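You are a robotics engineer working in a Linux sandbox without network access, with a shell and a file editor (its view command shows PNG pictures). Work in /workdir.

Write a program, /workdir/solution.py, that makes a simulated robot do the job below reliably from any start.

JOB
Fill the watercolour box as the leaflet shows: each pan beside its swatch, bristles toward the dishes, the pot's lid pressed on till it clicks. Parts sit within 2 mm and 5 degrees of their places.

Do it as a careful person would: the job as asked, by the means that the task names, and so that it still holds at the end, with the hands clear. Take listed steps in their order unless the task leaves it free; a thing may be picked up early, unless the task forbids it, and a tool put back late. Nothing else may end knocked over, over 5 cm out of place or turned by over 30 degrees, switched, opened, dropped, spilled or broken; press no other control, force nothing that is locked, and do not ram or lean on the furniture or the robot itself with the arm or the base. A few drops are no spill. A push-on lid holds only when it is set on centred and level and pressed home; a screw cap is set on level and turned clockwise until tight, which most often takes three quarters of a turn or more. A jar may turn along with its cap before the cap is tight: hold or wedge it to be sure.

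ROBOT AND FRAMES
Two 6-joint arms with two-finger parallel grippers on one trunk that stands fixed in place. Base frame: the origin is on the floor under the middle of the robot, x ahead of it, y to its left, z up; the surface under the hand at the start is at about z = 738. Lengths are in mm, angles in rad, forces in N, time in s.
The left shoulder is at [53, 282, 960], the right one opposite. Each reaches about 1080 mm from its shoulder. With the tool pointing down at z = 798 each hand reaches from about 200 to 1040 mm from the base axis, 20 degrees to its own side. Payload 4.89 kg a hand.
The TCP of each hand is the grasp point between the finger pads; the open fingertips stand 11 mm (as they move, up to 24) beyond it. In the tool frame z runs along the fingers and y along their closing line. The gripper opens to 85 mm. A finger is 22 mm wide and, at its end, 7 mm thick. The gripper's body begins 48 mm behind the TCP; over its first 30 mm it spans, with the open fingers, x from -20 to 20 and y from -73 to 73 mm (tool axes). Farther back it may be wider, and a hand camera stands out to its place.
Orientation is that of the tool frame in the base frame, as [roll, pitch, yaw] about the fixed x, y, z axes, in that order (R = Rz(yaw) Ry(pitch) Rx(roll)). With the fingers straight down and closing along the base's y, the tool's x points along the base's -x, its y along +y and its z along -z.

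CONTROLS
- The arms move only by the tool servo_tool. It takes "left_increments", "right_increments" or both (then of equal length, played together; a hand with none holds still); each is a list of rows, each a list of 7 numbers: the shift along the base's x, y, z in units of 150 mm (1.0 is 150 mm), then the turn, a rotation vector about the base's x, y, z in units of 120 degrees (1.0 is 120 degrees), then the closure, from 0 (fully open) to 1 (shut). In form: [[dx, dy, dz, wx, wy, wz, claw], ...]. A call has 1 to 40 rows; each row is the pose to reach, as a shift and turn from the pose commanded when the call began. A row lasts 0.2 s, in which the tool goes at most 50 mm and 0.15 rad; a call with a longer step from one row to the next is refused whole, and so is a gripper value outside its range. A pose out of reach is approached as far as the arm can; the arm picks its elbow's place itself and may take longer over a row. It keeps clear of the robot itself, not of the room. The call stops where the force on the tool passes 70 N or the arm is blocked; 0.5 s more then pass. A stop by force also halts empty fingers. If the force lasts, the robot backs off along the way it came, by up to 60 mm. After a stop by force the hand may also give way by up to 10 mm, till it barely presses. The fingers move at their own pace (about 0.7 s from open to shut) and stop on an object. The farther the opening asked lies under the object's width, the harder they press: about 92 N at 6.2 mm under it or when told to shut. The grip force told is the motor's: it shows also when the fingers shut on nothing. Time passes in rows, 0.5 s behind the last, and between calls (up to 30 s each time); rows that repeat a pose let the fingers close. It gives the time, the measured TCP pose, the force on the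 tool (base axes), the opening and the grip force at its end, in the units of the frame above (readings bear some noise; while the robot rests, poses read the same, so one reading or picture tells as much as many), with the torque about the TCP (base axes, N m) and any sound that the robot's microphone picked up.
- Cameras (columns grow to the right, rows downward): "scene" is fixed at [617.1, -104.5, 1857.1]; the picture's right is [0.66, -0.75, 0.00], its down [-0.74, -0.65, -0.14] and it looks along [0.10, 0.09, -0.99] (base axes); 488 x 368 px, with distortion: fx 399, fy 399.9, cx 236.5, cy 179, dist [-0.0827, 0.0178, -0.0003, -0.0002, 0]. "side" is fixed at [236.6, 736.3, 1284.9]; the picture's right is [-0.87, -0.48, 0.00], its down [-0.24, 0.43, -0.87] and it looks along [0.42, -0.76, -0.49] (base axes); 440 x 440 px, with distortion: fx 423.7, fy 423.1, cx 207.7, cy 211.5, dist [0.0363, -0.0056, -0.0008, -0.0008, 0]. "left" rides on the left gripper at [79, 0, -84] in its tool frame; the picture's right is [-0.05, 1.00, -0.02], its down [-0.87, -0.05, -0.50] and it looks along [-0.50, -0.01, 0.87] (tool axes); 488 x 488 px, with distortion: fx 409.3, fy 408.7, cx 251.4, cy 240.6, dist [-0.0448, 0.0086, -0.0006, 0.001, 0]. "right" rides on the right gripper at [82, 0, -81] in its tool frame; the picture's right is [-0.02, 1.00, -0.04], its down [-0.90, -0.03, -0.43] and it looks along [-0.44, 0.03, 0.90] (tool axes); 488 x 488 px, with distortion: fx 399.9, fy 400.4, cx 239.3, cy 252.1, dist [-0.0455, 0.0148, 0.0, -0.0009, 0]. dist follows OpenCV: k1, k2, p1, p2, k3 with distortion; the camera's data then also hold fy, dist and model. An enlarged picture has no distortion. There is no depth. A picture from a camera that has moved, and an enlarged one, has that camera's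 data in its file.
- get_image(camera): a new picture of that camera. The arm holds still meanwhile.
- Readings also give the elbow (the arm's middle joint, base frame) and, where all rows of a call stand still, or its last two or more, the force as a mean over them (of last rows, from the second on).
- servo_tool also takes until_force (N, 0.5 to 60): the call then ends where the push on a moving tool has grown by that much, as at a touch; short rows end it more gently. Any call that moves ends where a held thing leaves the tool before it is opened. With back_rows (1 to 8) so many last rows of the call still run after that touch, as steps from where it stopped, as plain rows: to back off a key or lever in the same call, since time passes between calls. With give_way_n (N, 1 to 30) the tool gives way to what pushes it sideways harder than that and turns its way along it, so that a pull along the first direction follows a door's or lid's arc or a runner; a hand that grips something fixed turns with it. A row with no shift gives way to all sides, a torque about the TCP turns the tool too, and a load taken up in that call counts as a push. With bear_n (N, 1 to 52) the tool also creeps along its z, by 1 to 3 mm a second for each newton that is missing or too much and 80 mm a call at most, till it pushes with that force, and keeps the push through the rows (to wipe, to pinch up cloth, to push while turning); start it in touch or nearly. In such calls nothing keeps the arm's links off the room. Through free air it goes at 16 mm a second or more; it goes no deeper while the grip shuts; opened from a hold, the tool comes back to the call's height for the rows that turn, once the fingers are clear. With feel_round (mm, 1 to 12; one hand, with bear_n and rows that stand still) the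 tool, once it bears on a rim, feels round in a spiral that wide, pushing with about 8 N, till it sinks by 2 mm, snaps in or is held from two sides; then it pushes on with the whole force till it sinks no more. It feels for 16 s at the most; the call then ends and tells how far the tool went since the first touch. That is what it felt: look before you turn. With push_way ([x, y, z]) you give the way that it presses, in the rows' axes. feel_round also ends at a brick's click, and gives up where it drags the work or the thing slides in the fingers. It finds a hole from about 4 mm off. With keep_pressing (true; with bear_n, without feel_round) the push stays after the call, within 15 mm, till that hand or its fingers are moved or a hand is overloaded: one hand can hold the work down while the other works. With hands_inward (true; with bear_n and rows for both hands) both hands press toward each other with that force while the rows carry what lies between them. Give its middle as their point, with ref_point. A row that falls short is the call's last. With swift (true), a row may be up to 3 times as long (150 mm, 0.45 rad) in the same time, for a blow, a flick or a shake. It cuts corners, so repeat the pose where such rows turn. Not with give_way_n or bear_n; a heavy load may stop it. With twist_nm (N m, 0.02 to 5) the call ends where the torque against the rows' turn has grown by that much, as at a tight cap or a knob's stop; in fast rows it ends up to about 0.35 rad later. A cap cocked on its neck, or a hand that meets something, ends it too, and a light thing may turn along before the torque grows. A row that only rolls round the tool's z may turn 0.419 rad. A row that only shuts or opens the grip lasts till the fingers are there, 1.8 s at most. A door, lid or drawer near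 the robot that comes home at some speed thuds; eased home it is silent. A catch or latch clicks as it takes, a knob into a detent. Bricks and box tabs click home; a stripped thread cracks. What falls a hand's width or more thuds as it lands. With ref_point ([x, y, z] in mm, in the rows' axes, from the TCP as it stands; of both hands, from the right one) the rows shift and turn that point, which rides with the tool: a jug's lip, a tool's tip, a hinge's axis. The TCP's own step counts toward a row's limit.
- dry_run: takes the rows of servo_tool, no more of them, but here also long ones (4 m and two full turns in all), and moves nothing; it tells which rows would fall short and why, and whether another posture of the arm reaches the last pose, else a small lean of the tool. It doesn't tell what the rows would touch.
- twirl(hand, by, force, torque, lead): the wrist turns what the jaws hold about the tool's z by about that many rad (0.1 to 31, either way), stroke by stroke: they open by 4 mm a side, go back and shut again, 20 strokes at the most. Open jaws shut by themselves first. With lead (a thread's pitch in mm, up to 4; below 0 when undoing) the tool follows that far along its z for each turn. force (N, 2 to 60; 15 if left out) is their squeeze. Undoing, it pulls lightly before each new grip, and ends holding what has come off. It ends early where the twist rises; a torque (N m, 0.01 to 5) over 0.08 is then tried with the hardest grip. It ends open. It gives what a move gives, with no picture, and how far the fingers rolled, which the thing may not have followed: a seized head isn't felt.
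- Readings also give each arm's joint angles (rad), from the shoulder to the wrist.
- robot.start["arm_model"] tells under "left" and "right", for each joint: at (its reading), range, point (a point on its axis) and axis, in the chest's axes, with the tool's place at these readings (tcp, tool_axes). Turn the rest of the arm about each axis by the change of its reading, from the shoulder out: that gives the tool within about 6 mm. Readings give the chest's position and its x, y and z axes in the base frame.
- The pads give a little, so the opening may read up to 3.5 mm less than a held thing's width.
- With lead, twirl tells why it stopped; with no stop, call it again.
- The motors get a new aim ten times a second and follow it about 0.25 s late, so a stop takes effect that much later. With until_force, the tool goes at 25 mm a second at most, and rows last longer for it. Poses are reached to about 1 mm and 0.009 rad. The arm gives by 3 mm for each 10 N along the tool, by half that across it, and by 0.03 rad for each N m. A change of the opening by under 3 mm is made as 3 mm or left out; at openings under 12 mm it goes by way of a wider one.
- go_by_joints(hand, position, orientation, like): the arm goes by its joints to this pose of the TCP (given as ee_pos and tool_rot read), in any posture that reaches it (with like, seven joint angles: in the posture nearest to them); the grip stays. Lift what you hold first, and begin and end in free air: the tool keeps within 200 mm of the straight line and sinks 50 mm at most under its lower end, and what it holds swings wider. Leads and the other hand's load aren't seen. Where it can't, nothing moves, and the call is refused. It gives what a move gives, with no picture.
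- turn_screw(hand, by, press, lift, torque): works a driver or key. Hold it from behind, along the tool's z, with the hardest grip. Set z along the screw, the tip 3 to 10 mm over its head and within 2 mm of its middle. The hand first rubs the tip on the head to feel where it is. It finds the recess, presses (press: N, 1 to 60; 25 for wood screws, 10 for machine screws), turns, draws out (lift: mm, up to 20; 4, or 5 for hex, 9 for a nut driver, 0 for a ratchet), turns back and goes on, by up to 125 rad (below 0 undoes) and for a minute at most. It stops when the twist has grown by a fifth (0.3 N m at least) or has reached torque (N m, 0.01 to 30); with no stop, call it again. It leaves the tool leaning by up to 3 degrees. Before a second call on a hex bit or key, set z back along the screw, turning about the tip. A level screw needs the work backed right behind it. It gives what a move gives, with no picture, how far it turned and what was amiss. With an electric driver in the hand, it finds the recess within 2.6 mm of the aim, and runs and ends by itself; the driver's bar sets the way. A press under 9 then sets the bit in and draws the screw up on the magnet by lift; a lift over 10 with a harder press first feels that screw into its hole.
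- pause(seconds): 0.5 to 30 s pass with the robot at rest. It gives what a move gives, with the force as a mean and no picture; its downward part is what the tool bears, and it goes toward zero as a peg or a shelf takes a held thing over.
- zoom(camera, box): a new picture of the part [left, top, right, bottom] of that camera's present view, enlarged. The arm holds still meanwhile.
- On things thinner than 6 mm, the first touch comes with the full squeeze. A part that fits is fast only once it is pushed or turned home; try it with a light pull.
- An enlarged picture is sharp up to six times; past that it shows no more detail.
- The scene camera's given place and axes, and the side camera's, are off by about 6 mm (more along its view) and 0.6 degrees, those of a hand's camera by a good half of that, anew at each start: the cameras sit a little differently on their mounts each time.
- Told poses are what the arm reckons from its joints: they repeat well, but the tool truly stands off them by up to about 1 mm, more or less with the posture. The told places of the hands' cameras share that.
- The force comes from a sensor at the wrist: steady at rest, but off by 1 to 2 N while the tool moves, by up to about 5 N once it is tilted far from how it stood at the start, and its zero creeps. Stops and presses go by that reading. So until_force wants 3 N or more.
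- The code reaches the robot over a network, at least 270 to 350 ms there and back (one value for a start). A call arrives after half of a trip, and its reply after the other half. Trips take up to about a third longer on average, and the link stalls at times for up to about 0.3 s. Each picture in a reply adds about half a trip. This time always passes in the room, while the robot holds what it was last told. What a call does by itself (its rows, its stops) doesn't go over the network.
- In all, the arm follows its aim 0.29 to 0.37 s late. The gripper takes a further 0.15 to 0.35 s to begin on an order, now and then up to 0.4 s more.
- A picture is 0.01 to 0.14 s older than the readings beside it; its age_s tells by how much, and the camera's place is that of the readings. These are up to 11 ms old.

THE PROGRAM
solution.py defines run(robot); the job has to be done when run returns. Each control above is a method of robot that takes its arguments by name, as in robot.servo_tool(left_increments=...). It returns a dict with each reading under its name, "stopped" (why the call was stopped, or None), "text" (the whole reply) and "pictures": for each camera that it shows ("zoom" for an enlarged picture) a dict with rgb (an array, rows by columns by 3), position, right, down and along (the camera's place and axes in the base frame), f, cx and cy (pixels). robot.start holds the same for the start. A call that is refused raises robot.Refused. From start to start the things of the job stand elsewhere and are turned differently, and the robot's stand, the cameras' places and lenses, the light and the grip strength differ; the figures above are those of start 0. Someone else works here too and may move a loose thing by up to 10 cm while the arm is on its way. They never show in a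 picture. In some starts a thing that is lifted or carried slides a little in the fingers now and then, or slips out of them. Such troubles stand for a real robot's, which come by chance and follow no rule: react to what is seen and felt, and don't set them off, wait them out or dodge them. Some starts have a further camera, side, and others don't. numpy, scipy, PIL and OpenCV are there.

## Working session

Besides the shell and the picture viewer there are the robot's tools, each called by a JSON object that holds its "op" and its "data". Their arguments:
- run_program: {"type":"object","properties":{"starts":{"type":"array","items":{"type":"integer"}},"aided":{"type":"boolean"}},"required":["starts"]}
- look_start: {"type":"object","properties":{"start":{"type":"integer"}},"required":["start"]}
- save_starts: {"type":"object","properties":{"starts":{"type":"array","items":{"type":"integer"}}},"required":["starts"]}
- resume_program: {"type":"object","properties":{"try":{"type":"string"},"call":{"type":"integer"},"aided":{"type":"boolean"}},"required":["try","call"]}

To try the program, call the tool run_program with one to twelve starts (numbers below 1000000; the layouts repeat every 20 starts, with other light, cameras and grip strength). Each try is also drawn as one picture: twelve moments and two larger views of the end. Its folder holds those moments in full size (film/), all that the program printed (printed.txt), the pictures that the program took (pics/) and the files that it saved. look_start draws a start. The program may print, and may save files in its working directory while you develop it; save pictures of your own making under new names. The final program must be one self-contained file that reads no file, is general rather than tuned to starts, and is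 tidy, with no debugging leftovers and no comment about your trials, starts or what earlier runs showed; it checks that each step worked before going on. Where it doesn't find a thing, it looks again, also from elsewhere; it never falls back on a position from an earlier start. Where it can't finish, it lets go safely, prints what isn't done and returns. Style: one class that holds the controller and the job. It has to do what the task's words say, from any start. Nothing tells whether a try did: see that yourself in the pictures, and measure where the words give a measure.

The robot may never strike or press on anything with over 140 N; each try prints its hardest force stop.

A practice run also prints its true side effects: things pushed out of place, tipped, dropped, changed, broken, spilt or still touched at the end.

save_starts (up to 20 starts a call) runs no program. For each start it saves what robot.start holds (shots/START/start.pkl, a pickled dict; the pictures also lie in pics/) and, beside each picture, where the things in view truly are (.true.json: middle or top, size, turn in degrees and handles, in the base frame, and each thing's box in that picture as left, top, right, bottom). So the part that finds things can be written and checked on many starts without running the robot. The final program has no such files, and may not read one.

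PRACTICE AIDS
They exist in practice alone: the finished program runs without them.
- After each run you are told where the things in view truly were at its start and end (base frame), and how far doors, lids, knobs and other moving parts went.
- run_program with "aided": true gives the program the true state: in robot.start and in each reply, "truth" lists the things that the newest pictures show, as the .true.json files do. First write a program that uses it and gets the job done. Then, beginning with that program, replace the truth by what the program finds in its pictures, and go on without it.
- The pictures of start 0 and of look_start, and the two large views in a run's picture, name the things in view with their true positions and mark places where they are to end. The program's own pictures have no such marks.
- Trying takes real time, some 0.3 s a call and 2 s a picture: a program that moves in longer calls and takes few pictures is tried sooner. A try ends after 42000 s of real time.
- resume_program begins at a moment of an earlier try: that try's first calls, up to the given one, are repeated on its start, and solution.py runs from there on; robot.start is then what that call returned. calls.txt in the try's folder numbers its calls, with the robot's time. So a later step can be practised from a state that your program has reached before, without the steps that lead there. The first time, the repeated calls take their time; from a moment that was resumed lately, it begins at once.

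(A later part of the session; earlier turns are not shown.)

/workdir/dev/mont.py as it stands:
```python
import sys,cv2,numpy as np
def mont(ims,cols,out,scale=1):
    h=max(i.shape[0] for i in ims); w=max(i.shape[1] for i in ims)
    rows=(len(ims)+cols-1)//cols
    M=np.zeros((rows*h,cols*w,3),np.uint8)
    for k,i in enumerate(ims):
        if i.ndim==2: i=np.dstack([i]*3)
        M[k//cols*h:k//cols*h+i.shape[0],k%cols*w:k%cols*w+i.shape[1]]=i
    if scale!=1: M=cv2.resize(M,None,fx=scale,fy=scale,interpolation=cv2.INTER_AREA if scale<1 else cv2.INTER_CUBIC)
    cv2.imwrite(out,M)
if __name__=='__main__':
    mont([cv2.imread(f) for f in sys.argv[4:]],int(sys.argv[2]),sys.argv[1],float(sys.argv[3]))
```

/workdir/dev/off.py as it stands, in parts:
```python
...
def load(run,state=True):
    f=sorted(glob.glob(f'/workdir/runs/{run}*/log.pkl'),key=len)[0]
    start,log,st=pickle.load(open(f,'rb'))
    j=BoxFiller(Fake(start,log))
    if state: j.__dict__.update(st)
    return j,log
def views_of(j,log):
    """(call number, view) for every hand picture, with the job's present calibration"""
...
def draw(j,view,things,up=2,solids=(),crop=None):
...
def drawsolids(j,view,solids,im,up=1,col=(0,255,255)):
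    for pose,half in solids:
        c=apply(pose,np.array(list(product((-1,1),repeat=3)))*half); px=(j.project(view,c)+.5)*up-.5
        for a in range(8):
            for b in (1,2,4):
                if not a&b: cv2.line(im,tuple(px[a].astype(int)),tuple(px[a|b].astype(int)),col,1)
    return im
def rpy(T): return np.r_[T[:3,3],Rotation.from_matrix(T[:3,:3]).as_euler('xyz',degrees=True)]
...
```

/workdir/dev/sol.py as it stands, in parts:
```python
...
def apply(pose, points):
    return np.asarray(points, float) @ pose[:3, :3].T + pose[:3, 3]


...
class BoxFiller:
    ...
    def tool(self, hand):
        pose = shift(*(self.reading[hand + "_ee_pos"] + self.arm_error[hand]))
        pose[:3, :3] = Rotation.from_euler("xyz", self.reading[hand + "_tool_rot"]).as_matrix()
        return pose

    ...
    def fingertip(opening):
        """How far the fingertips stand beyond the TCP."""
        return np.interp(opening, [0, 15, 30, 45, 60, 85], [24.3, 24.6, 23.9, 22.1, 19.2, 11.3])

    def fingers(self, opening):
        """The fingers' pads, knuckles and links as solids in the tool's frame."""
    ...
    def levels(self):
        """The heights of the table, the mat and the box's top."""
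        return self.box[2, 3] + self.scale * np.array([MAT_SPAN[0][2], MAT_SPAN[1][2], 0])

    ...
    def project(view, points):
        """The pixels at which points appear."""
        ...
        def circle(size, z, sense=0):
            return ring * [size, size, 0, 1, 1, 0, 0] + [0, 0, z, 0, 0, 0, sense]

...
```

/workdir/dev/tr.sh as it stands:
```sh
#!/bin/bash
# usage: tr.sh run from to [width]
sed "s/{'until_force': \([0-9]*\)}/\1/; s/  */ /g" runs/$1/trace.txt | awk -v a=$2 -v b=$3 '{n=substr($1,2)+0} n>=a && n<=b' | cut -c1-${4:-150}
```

View /workdir/v/a.png

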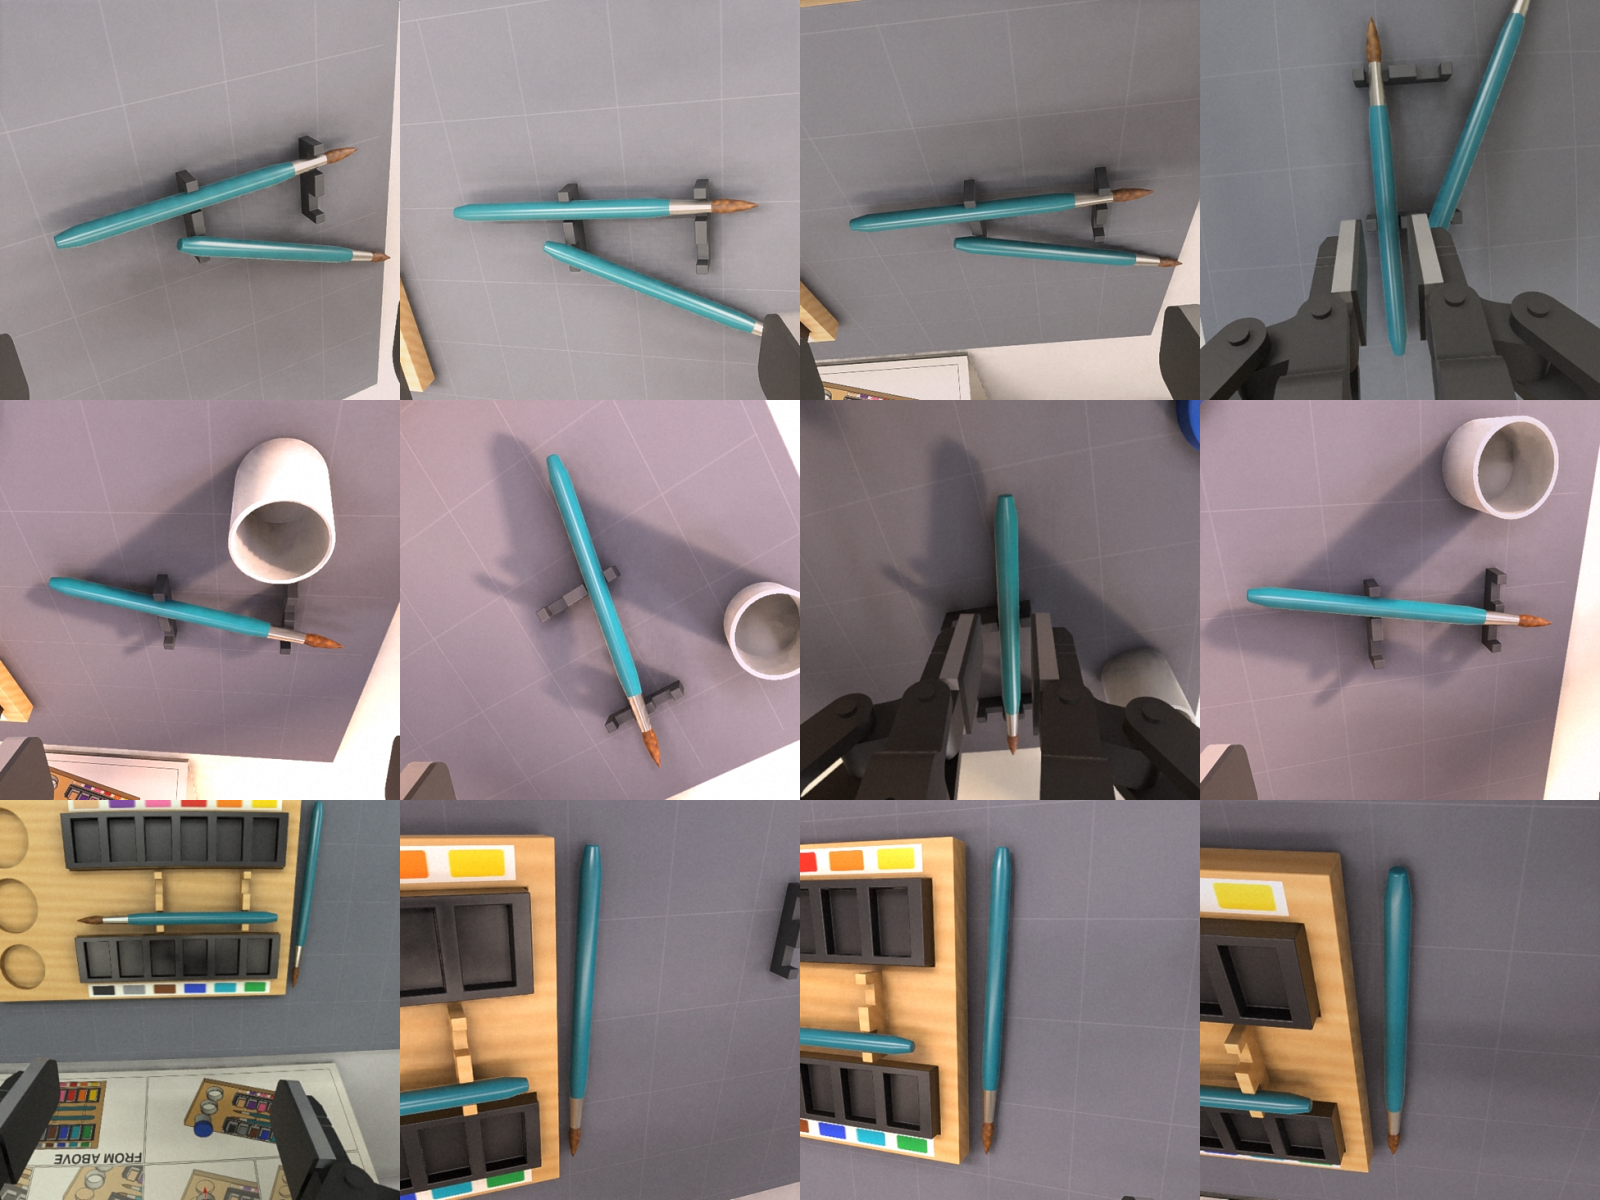

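```bash
cd /workdir && head -3 runs/016_start3/printed.txt; dev/tr.sh 016_start3 385 422 200 | head -70; cat dev/build.py; ls dev
```

```text
#531 t=1108 PRINT Not done: near brush, far pan 4, far pan 1, far pan 2, far pan 3, far pa cpu 166 calls 531 t 1107.5
#385 t=792 move left 7 free left [-0.4 0.1 0.1] F [-0.3, 1.2, 0.0] []
#385 t=792 settle [ 0.4 -0.1 -0.1 0.2 0. 0. ]
#386 t=794 jaws left 4.8 -> 9.6 64.0 F [-0.8, 1.2, -0.3]
#387 DROP near brush
#388 t=800 FAIL advance the brush slipped out of the fingers
#388 t=800 PRINT near brush: the brush slipped out of the fingers
#388 t=800 recover
#389 t=803 search brush [700. 112.6 816.1 0.6 0.6 77.7]
#389 t=803 strike brush [700. 112.6 816.1 0.6 0.6 77.7]
#399 t=816 fit track_box box 5 sup 0.69 n 1191 moved [ 0.4 0.3 -0.2 0. 0. -0.1]
#399 t=816 seated True far brush [ 0.7 -0.3 0.4 0.1 0. -0. ]
#399 t=816 discover [('brush', 694, 136, 764, 0, 0, 94, 0.51)] missing {}
#399 t=816 == advance near brush cpu 151
#405 t=836 fit inspect brush 3 sup 0.89 n 408 moved [ 0.6 -3.1 -2.8 -0. -0. -0.2]
#405 t=836 fit inspect brush 3 sup 0.89 n 408 moved [ 0. -0. -0. -0. -0. 0.]
#405 t=836 fit inspect brush 3 sup 0.75 n 344 moved [ 0.3 0. -0.1 0.1 -0.7 0. ]
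#405 t=836 inspect True brush [694.8 133.2 760.6 -0.1 0. 93.9] None
#405 t=836 pick left brush cost 8.2 w 9.8 open 13.8 [ 664. 131.9 782.9 -178.2 -6.2 -176.4] -> [ 692.2 46.5 809. -180. -12. 96.6]
#407 t=840 fit pick brush 1 sup 0.77 n 130 moved [ 0.3 0.4 -0.1 -0. 0.1 0. ]
#408 t=844 move left 7 stopped left [-1. -0. -9.1] F [0.0, 1.3, 0.2] []
#408 t=844 FAIL advance the fingers met something on their way to the brush
#408 t=844 PRINT near brush: the fingers met something on their way to the brush
#408 t=844 recover
#409 t=846 == advance near brush cpu 152
#415 t=855 fit inspect brush 3 sup 0.89 n 408 moved [-0.4 -0.3 0.3 0. -0. -0. ]
#415 t=855 fit inspect brush 3 sup 0.89 n 408 moved [-0. 0. 0. 0. -0. -0.]
#415 t=855 fit inspect brush 3 sup 0.75 n 346 moved [ 0.5 0. -0.1 0. -0.7 0.1]
#415 t=855 inspect True brush [694.7 133.2 760.9 -0.1 0. 93.9] None
#415 t=855 pick left brush cost 9.1 w 9.8 open 13.8 [ 656.2 130.6 784.1 180. 12.1 -176.1] -> [691.1 56.6 810.9 180. 12. 96.6]
#417 t=858 fit pick brush 1 sup 0.80 n 136 moved [-0. 0.4 0. 0. -0. 0. ]
#418 t=862 move left 7 stopped left [ 1.5 0.3 -8.8] F [-0.2, 1.8, 0.4] []
#418 t=862 FAIL advance the fingers met something on their way to the brush
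#418 t=862 PRINT near brush: the fingers met something on their way to the brush
#418 t=862 recover
#419 t=864 == advance near brush cpu 153
import sys,glob
s=''.join(open(f).read() for f in sorted(glob.glob('/workdir/src/*.py')))
open('/workdir/dev/sol.py','w').write(s)
if len(sys.argv)>1 and sys.argv[1]=='lib': sys.exit()
if len(sys.argv)>1: s+=open('/workdir/dev/hook.py').read()+open(f'/workdir/dev/main_{sys.argv[1]}.py').read()
if len(sys.argv)>3:
    import pickle,base64,zlib,numpy as np
    start,log,st=pickle.load(open(sorted(glob.glob(f'/workdir/runs/{sys.argv[2]}*/log.pkl'),key=len)[0],'rb'))
    start=dict(start); start['pictures']={k:{**p,'rgb':np.zeros_like(p['rgb'])} for k,p in start['pictures'].items()}
    s+='\n_BLOB = %r\n'%base64.b85encode(zlib.compress(pickle.dumps((start,st['states'][int(sys.argv[3])])))).decode()
compile(s,'solution.py','exec'); open('/workdir/solution.py','w').write(s)
ba0.py
base.py
build.py
cal008.pkl
cal18.pkl
ed.py
ev.py
geo.py
hook.py
m1.py
m2.py
main_drop.py
main_e1.py
main_e2.py
main_e3.py
main_full.py
main_m1.py
main_s1.py
main_survey.py
mock.py
mont.py
off.py
sm.py
sol.py
tr.sh
```

```bash
cd /workdir && cat > /tmp/a.py <<'E'
import sys; sys.path.insert(0,'/workdir/dev')
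from off import *
j,log=load('016_start3'); print(j.levels(), j.scale, rpy(j.box), rpy(j.mat))
V={v.call:v for v in views_of(j,log)}
b=[p for p in j.parts if p.kind=='brush']
for p in b: print(rpy(p.pose), rpy(inv(j.box)@p.pose))
ims=[]
for c in (407,417):
    v=V[c]; im=draw(j,v,[('brush',b[-1].pose),('box',j.box,(0,0,255))],up=1.5); ims.append(im)
for c in (408,418):
    j.reading=log[c-1][2]; T=j.tool('left'); print(log[c-1][2]['text'][:300])
    for pose,half in j.fingers(j.reading['left_width'])[:2]:
        print(apply(inv(j.box)@T@pose,np.array(list(product((-1,1),(-1,1),(1,))))*half))
mont(ims,2,'v/a.png')
E
python /tmp/a.py; cat dev/hook.py dev/main_drop.py dev/main_full.py
```

```text
[746.29 756.14 773.86] 0.9845356507033799 [707.21  19.62 773.86   0.     0.     6.57] [707.61  21.11 773.86   0.     0.     6.86]
[719.65  20.74 788.04   0.11   0.     6.53] [12.48 -0.31 14.18  0.11  0.   -0.04]
[694.97 133.63 761.08  -0.02  -0.    93.99] [  0.88 114.66 -12.78  -0.02  -0.    87.42]
t: 843.7
left_ee_pos: [665.7, 132.2, 792.7]
left_tool_rot: [-3.108, -0.112, -3.076]
left_wrist_force: [0.0, 1.3, 0.2]
left_moment: [-0.18, -0.05, 0.02]
left_width: 13.6
left_finger_force: 0.1
left_joint angles: [0.22, 0.693, 0.0, 1.552, 2.147, 1.508, 0.284]
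left_elbow: [323.0, 353.9, 1287.0]
right_e
[[-20.29 122.23  -7.72]
 [-19.95 129.72  -7.97]
 [-42.12 123.3   -5.26]
 [-41.78 130.79  -5.51]]
[[-21.24 101.16  -7.01]
 [-20.9  108.65  -7.26]
 [-43.08 102.24  -4.55]
 [-42.74 109.72  -4.8 ]]
t: 862.1
left_ee_pos: [655.1, 130.6, 793.6]
left_tool_rot: [3.141, 0.208, -3.074]
left_wrist_force: [-0.2, 1.8, 0.4]
left_moment: [-0.25, -0.09, -0.04]
left_width: 14.0
left_finger_force: 0.0
left_joint angles: [0.274, 0.621, 0.0, 1.799, 2.618, 1.641, 0.337]
left_elbow: [296.1, 346.0, 1305.1]
right_
[[-23.29 122.55  -2.73]
 [-22.94 130.04  -2.73]
 [-44.8  123.56  -7.27]
 [-44.44 131.06  -7.27]]
[[-24.3  101.07  -2.74]
 [-23.95 108.57  -2.74]
 [-45.81 102.09  -7.29]
 [-45.45 109.58  -7.28]]


import pickle as _pk, time as _time, traceback as _tb, copy as _copy
job_out = []; _print = print
class _Rec:
    def __init__(s, robot):
        s._r = robot; s.start = robot.start; s.Refused = robot.Refused; s.log = []; s.meddle = None
    def __getattr__(s, name):
        def call(**k):
            if s.meddle: k = s.meddle(name, k)
            r = getattr(s._r, name)(**k)
            q = dict(r); q['pictures'] = {c: {**p, 'rgb': cv2.imencode('.png', p['rgb'])[1]} for c, p in r.get('pictures', {}).items()}
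            s.log.append((name, k, q))
            return r
        return call
def _state(job):
    return _copy.deepcopy({k: v for k, v in job.__dict__.items() if k not in ('robot', 'lens', 'reading') and not callable(v)})
def _rpy(T):
    return np.r_[T[:3, 3], Rotation.from_matrix(T[:3, :3]).as_euler('xyz', degrees=True)].round(1)
def _trace(job, count, out, states):
    def say(*a): out.append(f'#{count()} t={job.reading["t"]:.0f} ' + ' '.join(str(x) for x in a))
    depth = []
    def wrap(name, after, before=None):
        f = getattr(job, name)
        def g(*a, **k):
            if before: before(*a)
            depth.append(name)
            try: r = f(*a, **k)
            except Exception as e:
                if name in ('advance', 'recover', 'prepare', 'review'): say('FAIL', name, e)
                raise
            finally: depth.pop()
            if after: after(r, *a, **k)
            return r
        setattr(job, name, g)
    def fit(r, kind, guess, views, *a, **k):
        if depth and depth[-1] in ('inspect', 'review', 'pick', 'check_load', 'track_box'):
            say('  fit', depth[-1], kind, len(views), 'sup %.2f n %d' % (r.support, r.count), 'moved', (between(guess, r.pose) * [1, 1, 1, 57.3, 57.3, 57.3]).round(1))
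    def move(r, hand, pose, *a, **k):
        if k: say('  move', hand, k, 'stopped' if r else 'free', 'left', between(job.tool(hand), pose)[:3].round(1), 'F', job.reading[hand + '_wrist_force'], [l for l in job.reading['text'].split('\n') if 'ound' in l or 'eard' in l or 'click' in l or 'thud' in l])
    def adv(seat): states[count()] = _state(job); say('== advance', seat.name, 'cpu %.0f' % _time.process_time())
    wrap('fit', fit); wrap('move', move)
    wrap('advance', None, adv)
    for n in ('check_load', 'track_box', 'prepare', 'review'): wrap(n, None)
    wrap('recover', None, lambda: say('recover'))
    wrap('search', None, lambda p, *a: say('search', p.kind, _rpy(p.pose)))
    wrap('pick', None, lambda pl: say(' pick', pl.hand, pl.part.kind, 'cost %.1f w %.1f open %.1f' % (pl.cost, pl.width, pl.take.opening), _rpy(pl.take.pose), '->', _rpy(pl.target @ pl.grip)))
    wrap('inspect', lambda r, p, *a: say(' inspect', r, p.kind, _rpy(p.pose), p.paint))
    had = []
    def pre(v): states[-count()] = _state(job); had[:] = job.parts
    wrap('discover', lambda r, v: say('discover', [(p.kind, *_rpy(p.pose).round().astype(int).tolist(), round(p.support, 2)) for p in job.parts if not any(p is q for q in had)], 'missing', {k: job.missing(k) for k in COUNT if job.missing(k)}), pre)
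    wrap('strike', None, lambda p: say('strike', p.kind, _rpy(p.pose)))
    wrap('take_stock', None)
    globals()['print'] = lambda *a: say('PRINT', *a)
    wrap('seated', lambda r, p, s: job.in_box(p.pose) and say(' seated', r, s.name, _rpy(shift(*-s.place) @ inv(job.box) @ p.pose)))
    wrap('jaws', lambda r, h, o: say('  jaws', h, round(o, 1), '->', r, job.reading[h + '_finger_force'], 'F', job.reading[h + '_wrist_force']))
    wrap('settle', lambda r, h, p, pts: say('  settle', (between(p, job.tool(h)) * [1, 1, 1, 57.3, 57.3, 57.3]).round(1)))
    if hasattr(job, 'press_lid'): wrap('press_lid', None, lambda *a: states.__setitem__(count(), _state(job)))
def run(robot):
    np.set_printoptions(suppress=True, precision=2, linewidth=170)
    if '_BLOB' in globals(): rec, job = _resume(robot)
    else: rec = _Rec(robot); job = BoxFiller(rec)
    out = []; states = {}; job_out[:] = [out]
    _trace(job, lambda: len(rec.log), out, states)
    try:
        _main(job)
    except Exception:
        _print(_tb.format_exc()[-500:])
    finally:
        st = _state(job); st['reading'] = {k: v for k, v in job.reading.items() if k != 'pictures'}; st['states'] = states
        _pk.dump((rec.start, rec.log, st), open('log.pkl', 'wb'))
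        open('trace.txt', 'w').write('\n'.join(out) + '\n')
        _print(out[-1][:90], 'cpu %.0f' % _time.process_time(), 'calls', len(rec.log), 't', job.reading['t'])
def _resume(robot):
    import base64, zlib
    start, st = _pk.loads(zlib.decompress(base64.b85decode(_BLOB)))
    rec = _Rec(robot); rec.start = start; job = BoxFiller(rec); job.__dict__.update(st); job.reading = rec.pause(seconds=0.5)
    return rec, job
def _main(j):
    import sys
    rng = np.random.default_rng(int(j.robot.start["pictures"]["scene"]["rgb"].sum()) + 1); done = set()
    def meddle(name, k):
        if name != "servo_tool" or not j.held or sys._getframe(3).f_code.co_name != "travel" or sys._getframe(4).f_code.co_name != "put": return k
        seat = j.unfilled()[0]
        if seat.name in done: return k
        done.add(seat.name)
        if rng.random() > (0.45 if seat.kind == "pan" else 0.7): return k
        key = j.held.hand + "_increments"; rows = k[key]; n = int(len(rows) * rng.uniform(0.3, 0.85))
        rows = [list(r) for r in (rows + [rows[-1]] * 4)[:n + 3]]
        for r in rows[n:]: r[6] = 1 - (j.held.width + 7) / WIDE
        job_out[0].append(f"#{len(j.robot.log)} DROP {seat.name}")
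        return {**k, key: rows}
    j.robot.meddle = meddle
    lay = j.lay_out
    def lay_out(v):
        lay(v)
        for s in j.seats.values(): s.turns = 16
    j.lay_out = lay_out
    j.run()
def _main(j):
    j.run()
```

View /workdir/v/a.png

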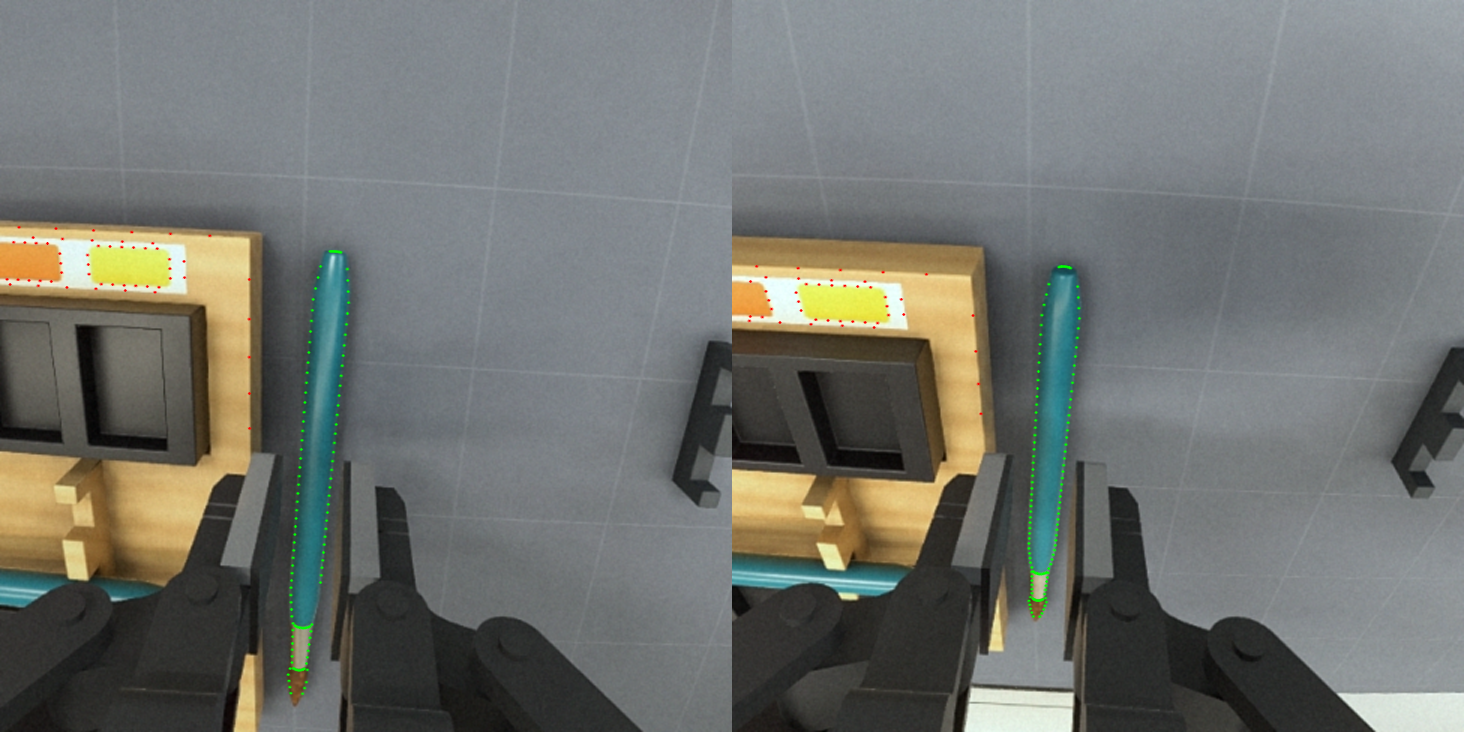

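```bash
cd /workdir && cat > /tmp/a.py <<'E'
import sys; sys.path.insert(0,'/workdir/dev')
from off import *
j,log=load('016_start3')
V={v.call:v for v in views_of(j,log)}
v=V[407]; up=6; w=v.reading['left_width']; tip=j.fingertip(w)
im=cv2.resize(v.rgb[...,::-1],None,fx=up,fy=up,interpolation=cv2.INTER_CUBIC)
im=np.uint8(255*(im/255)**0.6)
# grid in the plane x=+8 (camera side of knuckle)
for X,col in ((7.5,(0,255,255)),):
  for s in (1,-1):
    for t in (7.5,10,12.5,15,17.5,20):
        P=apply(v.tool,[(X,s*(w/2+t),tip-h) for h in range(0,41,5)]); px=(j.project(v,P)+.5)*up-.5
        for p in px: cv2.circle(im,tuple(p.astype(int)),2,col,-1)
drawsolids(j,v,[(v.tool@p,h) for p,h in j.fingers(w)[:2]],im,up,(0,255,0))
cv2.imwrite('v/a.png',im[290*up:440*up,100*up:320*up])
E
python /tmp/a.py
```

```text
(no output)
```

View /workdir/v/a.png

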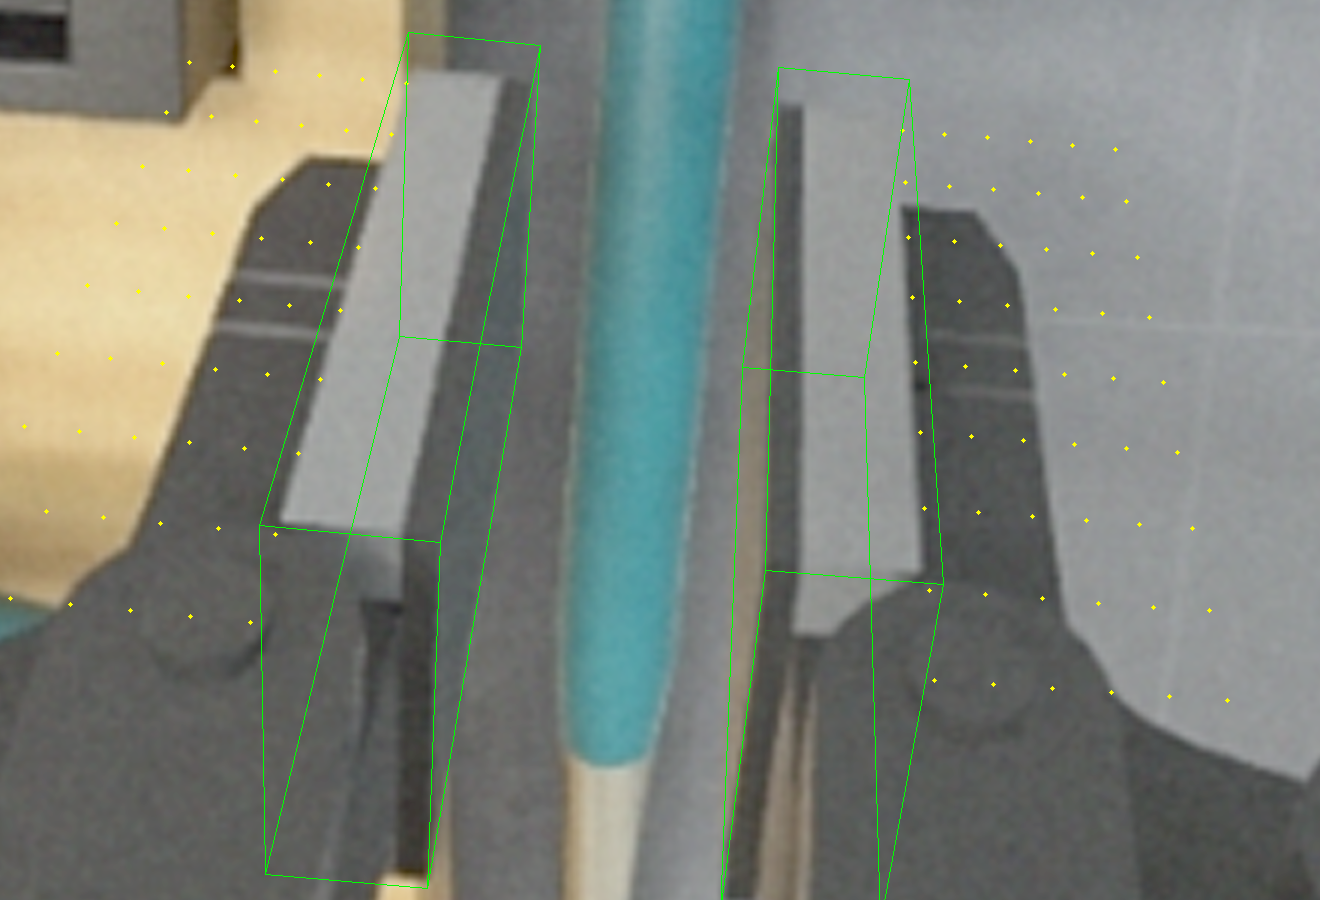

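```bash
cd /workdir && cat dev/ed.py dev/ev.py dev/mock.py; ls runs | tr '\n' ' '; nproc
```

```text
import glob
def rep(a,b,f=None):
    """replace a with b in the one src file that has it"""
    hits=[p for p in ([f] if f else sorted(glob.glob('/workdir/src/*.py'))) if a in open(p).read()]
    assert len(hits)==1,(len(hits),a)
    s=open(hits[0]).read(); assert s.count(a)==1,(s.count(a),a)
    open(hits[0],'w').write(s.replace(a,b))
def method(name,text):
    """replace a whole method"""
    import re
    for p in sorted(glob.glob('/workdir/src/*.py')):
        s=open(p).read(); m=re.search(r'(    @staticmethod\n)?    def %s\('%name,s)
        if m:
            e=re.compile(r'\n\n(?=    def |    @|    # ---|\n?def |\Z)').search(s,m.end())
            open(p,'w').write(s[:m.start()]+(text.strip('\n')+'\n\n' if text else '')+s[e.end():]); return
    raise KeyError(name)
"""evaluate discover() on logged sweeps against the truth"""
import os; os.environ['OMP_NUM_THREADS']=os.environ['OPENBLAS_NUM_THREADS']='1'
import sys,re; sys.path.insert(0,'/workdir/dev')
from off import *
cv2.setNumThreads(1)
def truth(run):
    n=int(run.split('start')[1]); n=n if n<40 else n%20; out={}
    for f in glob.glob(f'/workdir/shots/{n}/pics/*.true.json'):
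        for t in json.load(open(f))['things']: out[tuple(t['centre'])]=t['name']
    return [(name.split()[-1],name.split()[0],np.array(m)) for m,name in out.items()]
def sweep_of(run):
    j,log=load(run); st=j.states; c=min(abs(k) for k in st); j.__dict__.update(st[c]); j.parts=[]
    V=views_of(j,log[:c])
    k=max(i for i,v in enumerate(V) if abs(abs(rpy(v.tool)[5])-180)>40)
    return j,V[k+1:]
def one(run):
    j,V=sweep_of(run); T=truth(run); f=j.locate; n={}
    def g(k,a,b,w,s): n[k+'W'*w]=n.get(k+'W'*w,0)+1; return f(k,a,b,w,s)
    j.locate=g; t=time.time(); j.discover(V); t=time.time()-t
    pickle.dump(([],j.parts),open(f'/tmp/parts_{run}.pkl','wb'))
    ok=lambda p:any(k==p.kind and norm(m-p.pose[:3,3])<4 for k,_,m in T)
    s=f'{run} {t:.0f}s '+' '.join(f'{k}{v}' for k,v in n.items())
    for k,n,m in T:
        if not any(p.kind==k and norm(m-p.pose[:3,3])<4 for p in j.parts): s+=f'\n   MISSED {n} {k} {m} '
    for p in j.parts:
        if p.kind in('rail','pan','dish') and not ok(p): s+=f'\n   JUNK {p.kind} {rpy(p.pose).round()} {p.support:.2f} {p.evidence:.0f}'
    s+=' | '+' '.join('%.2f'%(min([p.support for p in j.parts if p.kind==k]) if not j.missing(k) else 0) for k in COUNT)
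    return s
if __name__=='__main__':
    from multiprocessing import Pool
    for s in Pool(2).imap(one,sys.argv[1:]): print(s,flush=True)
"""logic-only smoke test of solution.py (dev build): kinematic robot, perception stubbed by a fake truth. usage: mock.py run..."""
import os; os.environ['OMP_NUM_THREADS']=os.environ['OPENBLAS_NUM_THREADS']='1'
import sys,pickle,glob,copy,time; sys.path.insert(0,'/workdir'); import numpy as np, solution as S
from solution import *
class Mock:
    class Refused(Exception): pass
    def __init__(s,start): s.start=start; s.r={k:v for k,v in start.items() if k!='pictures'}; s.j=None; s.h=None; s.rng=np.random.default_rng(1)
    def servo_tool(s,**k):
        j=s.j; hand='left' if 'left_increments' in k else 'right'; rows=np.array(k[hand+'_increments']); r=s.r=dict(s.r); r['heard']=None
        T0=j.tool(hand); P=[T0]+[nudged(T0,x[:6]*np.repeat([150,120*DEG],3)) for x in rows]
        for a,b in zip(P,P[1:]):
            d=between(a,b)
            if norm(d[:3])>50 or norm(d[3:])>.15 or len(rows)>40: raise s.Refused('long row')
        T=P[-1]; r['stopped']=None; w=85*(1-rows[-1,6])
        if s.h and k.get('until_force')==8 and sys._getframe(4).f_code.co_name in('lower','g') and len(rows)>2 and 'tip_in' not in [sys._getframe(i).f_code.co_name for i in range(7)]: T=shift(0,0,4.5)@T; r['stopped']='touch'
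        if k.get('until_force',0)>30: r['heard']='snap'
        if s.h: s.h[0].pose=T@s.h[1]
        if s.h and w>s.h[2]:
            if len(rows)>2:
                p=s.h[0]; L=turn(0,0,s.rng.uniform(0,6))@(facing_up(np.eye(3)[s.rng.integers(3)]*s.rng.choice([-1,1])) if p.kind not in LONG else np.eye(4)); L=unspun(L,2) if p.kind in ROUND else L
                p.pose=placed(L,p.pose[:3,3]+[0,0,20])
                while j.gap(j.body(p.kind,p.pose),j.obstacles())>0.3: p.pose=shift(0,0,-.3)@p.pose
            s.h=None
        elif not s.h and len(rows)==2 and w<r[hand+'_width']:
            for p in s.truth:
                if j.gap(j.body(p.kind,p.pose),[block(T,(-2,-2,5),(2,2,24))])<0: s.h=(p,inv(T)@p.pose,w+5)
        r[hand+'_ee_pos']=T[:3,3]-j.arm_error[hand]; r[hand+'_tool_rot']=Rotation.from_matrix(T[:3,:3]).as_euler('xyz')
        a=j.posture(hand,T,0); r[hand+'_joint angles']=r[hand+'_joint angles'] if a is None else a
        r[hand+'_width']=s.h[2] if s.h else w; r[hand+'_finger_force']=30*bool(s.h); r['t']+=.2*len(rows)+.8
        return r
    def get_image(s,camera,**k): return {'pictures':{}}
def one(run):
    start,log,st=pickle.load(open(f'/workdir/runs/{run}/log.pkl','rb')); del log
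    st=st['states'][min(k for k in st['states'] if k>0)]; m=Mock(start); main=S._main
    def pre(j):
        m.j=j; m.truth=copy.deepcopy(st['parts']); seats=st['seats']
        def calibrate(): j.__dict__.update({k:v for k,v in st.items() if k not in('parts','seats')}); return []
        def fit(kind,guess,views,spread,*a,**k):
            p=j.box if kind=='box' else next((p.pose for p in m.truth if p.kind==kind and norm(p.pose[:3,3]-guess[:3,3])<7),None)
            return SimpleNamespace(kind=kind,pose=guess if p is None else p,paint=None,count=100,support=.1 if p is None else .8,evidence=0 if p is None else 50)
        def snap(hand,pts=None):
            v=copy.copy(j.lens[hand]); v.pose=j.tool(hand)@j.mount[hand]@j.mount_error[hand]; v.fingers=[]; return v
        j.calibrate=calibrate; j.fit=fit; j.snap=snap; j.tinted=lambda *a:1
        j.swatch_colour=lambda x,y,v:min((s for s in seats.values() if s.kind=='pan'),key=lambda s:norm(s.place[:2]-[x,y])).colour
        j.paint=lambda pose,*a:min(m.truth,key=lambda p:norm(p.pose[:3,3]-pose[:3,3])).paint
        j.sightings=lambda kind,V:[(p.pose,p.pose[:3,3]+[0,0,300]) for p in m.truth if p.kind==kind]
        main(j)
    S._main=pre; os.makedirs('/tmp/mock/'+run,exist_ok=True); os.chdir('/tmp/mock/'+run); S._print(run,end=' '); S.run(m); S._main=main; sys.stdout.flush()
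if __name__=='__main__':
    from multiprocessing import Pool
    Pool(2).map(one,sys.argv[1:],1)
002_start1 003_start18 004_start18 006_start18 007_start18 008_start1 009_start1 010_start1 011_start1 012_start1 012_start10 012_start5 013_start1 014_start1 014_start11 014_start14 014_start15 014_start16 014_start2 014_start3 014_start34 014_start4 014_start9 015_start1 015_start14 015_start16 015_start2 015_start3 015_start34 015_start4 015_start9 016_start1 016_start14 016_start16 016_start2 016_start3 016_start34 016_start4 016_start9 2
```

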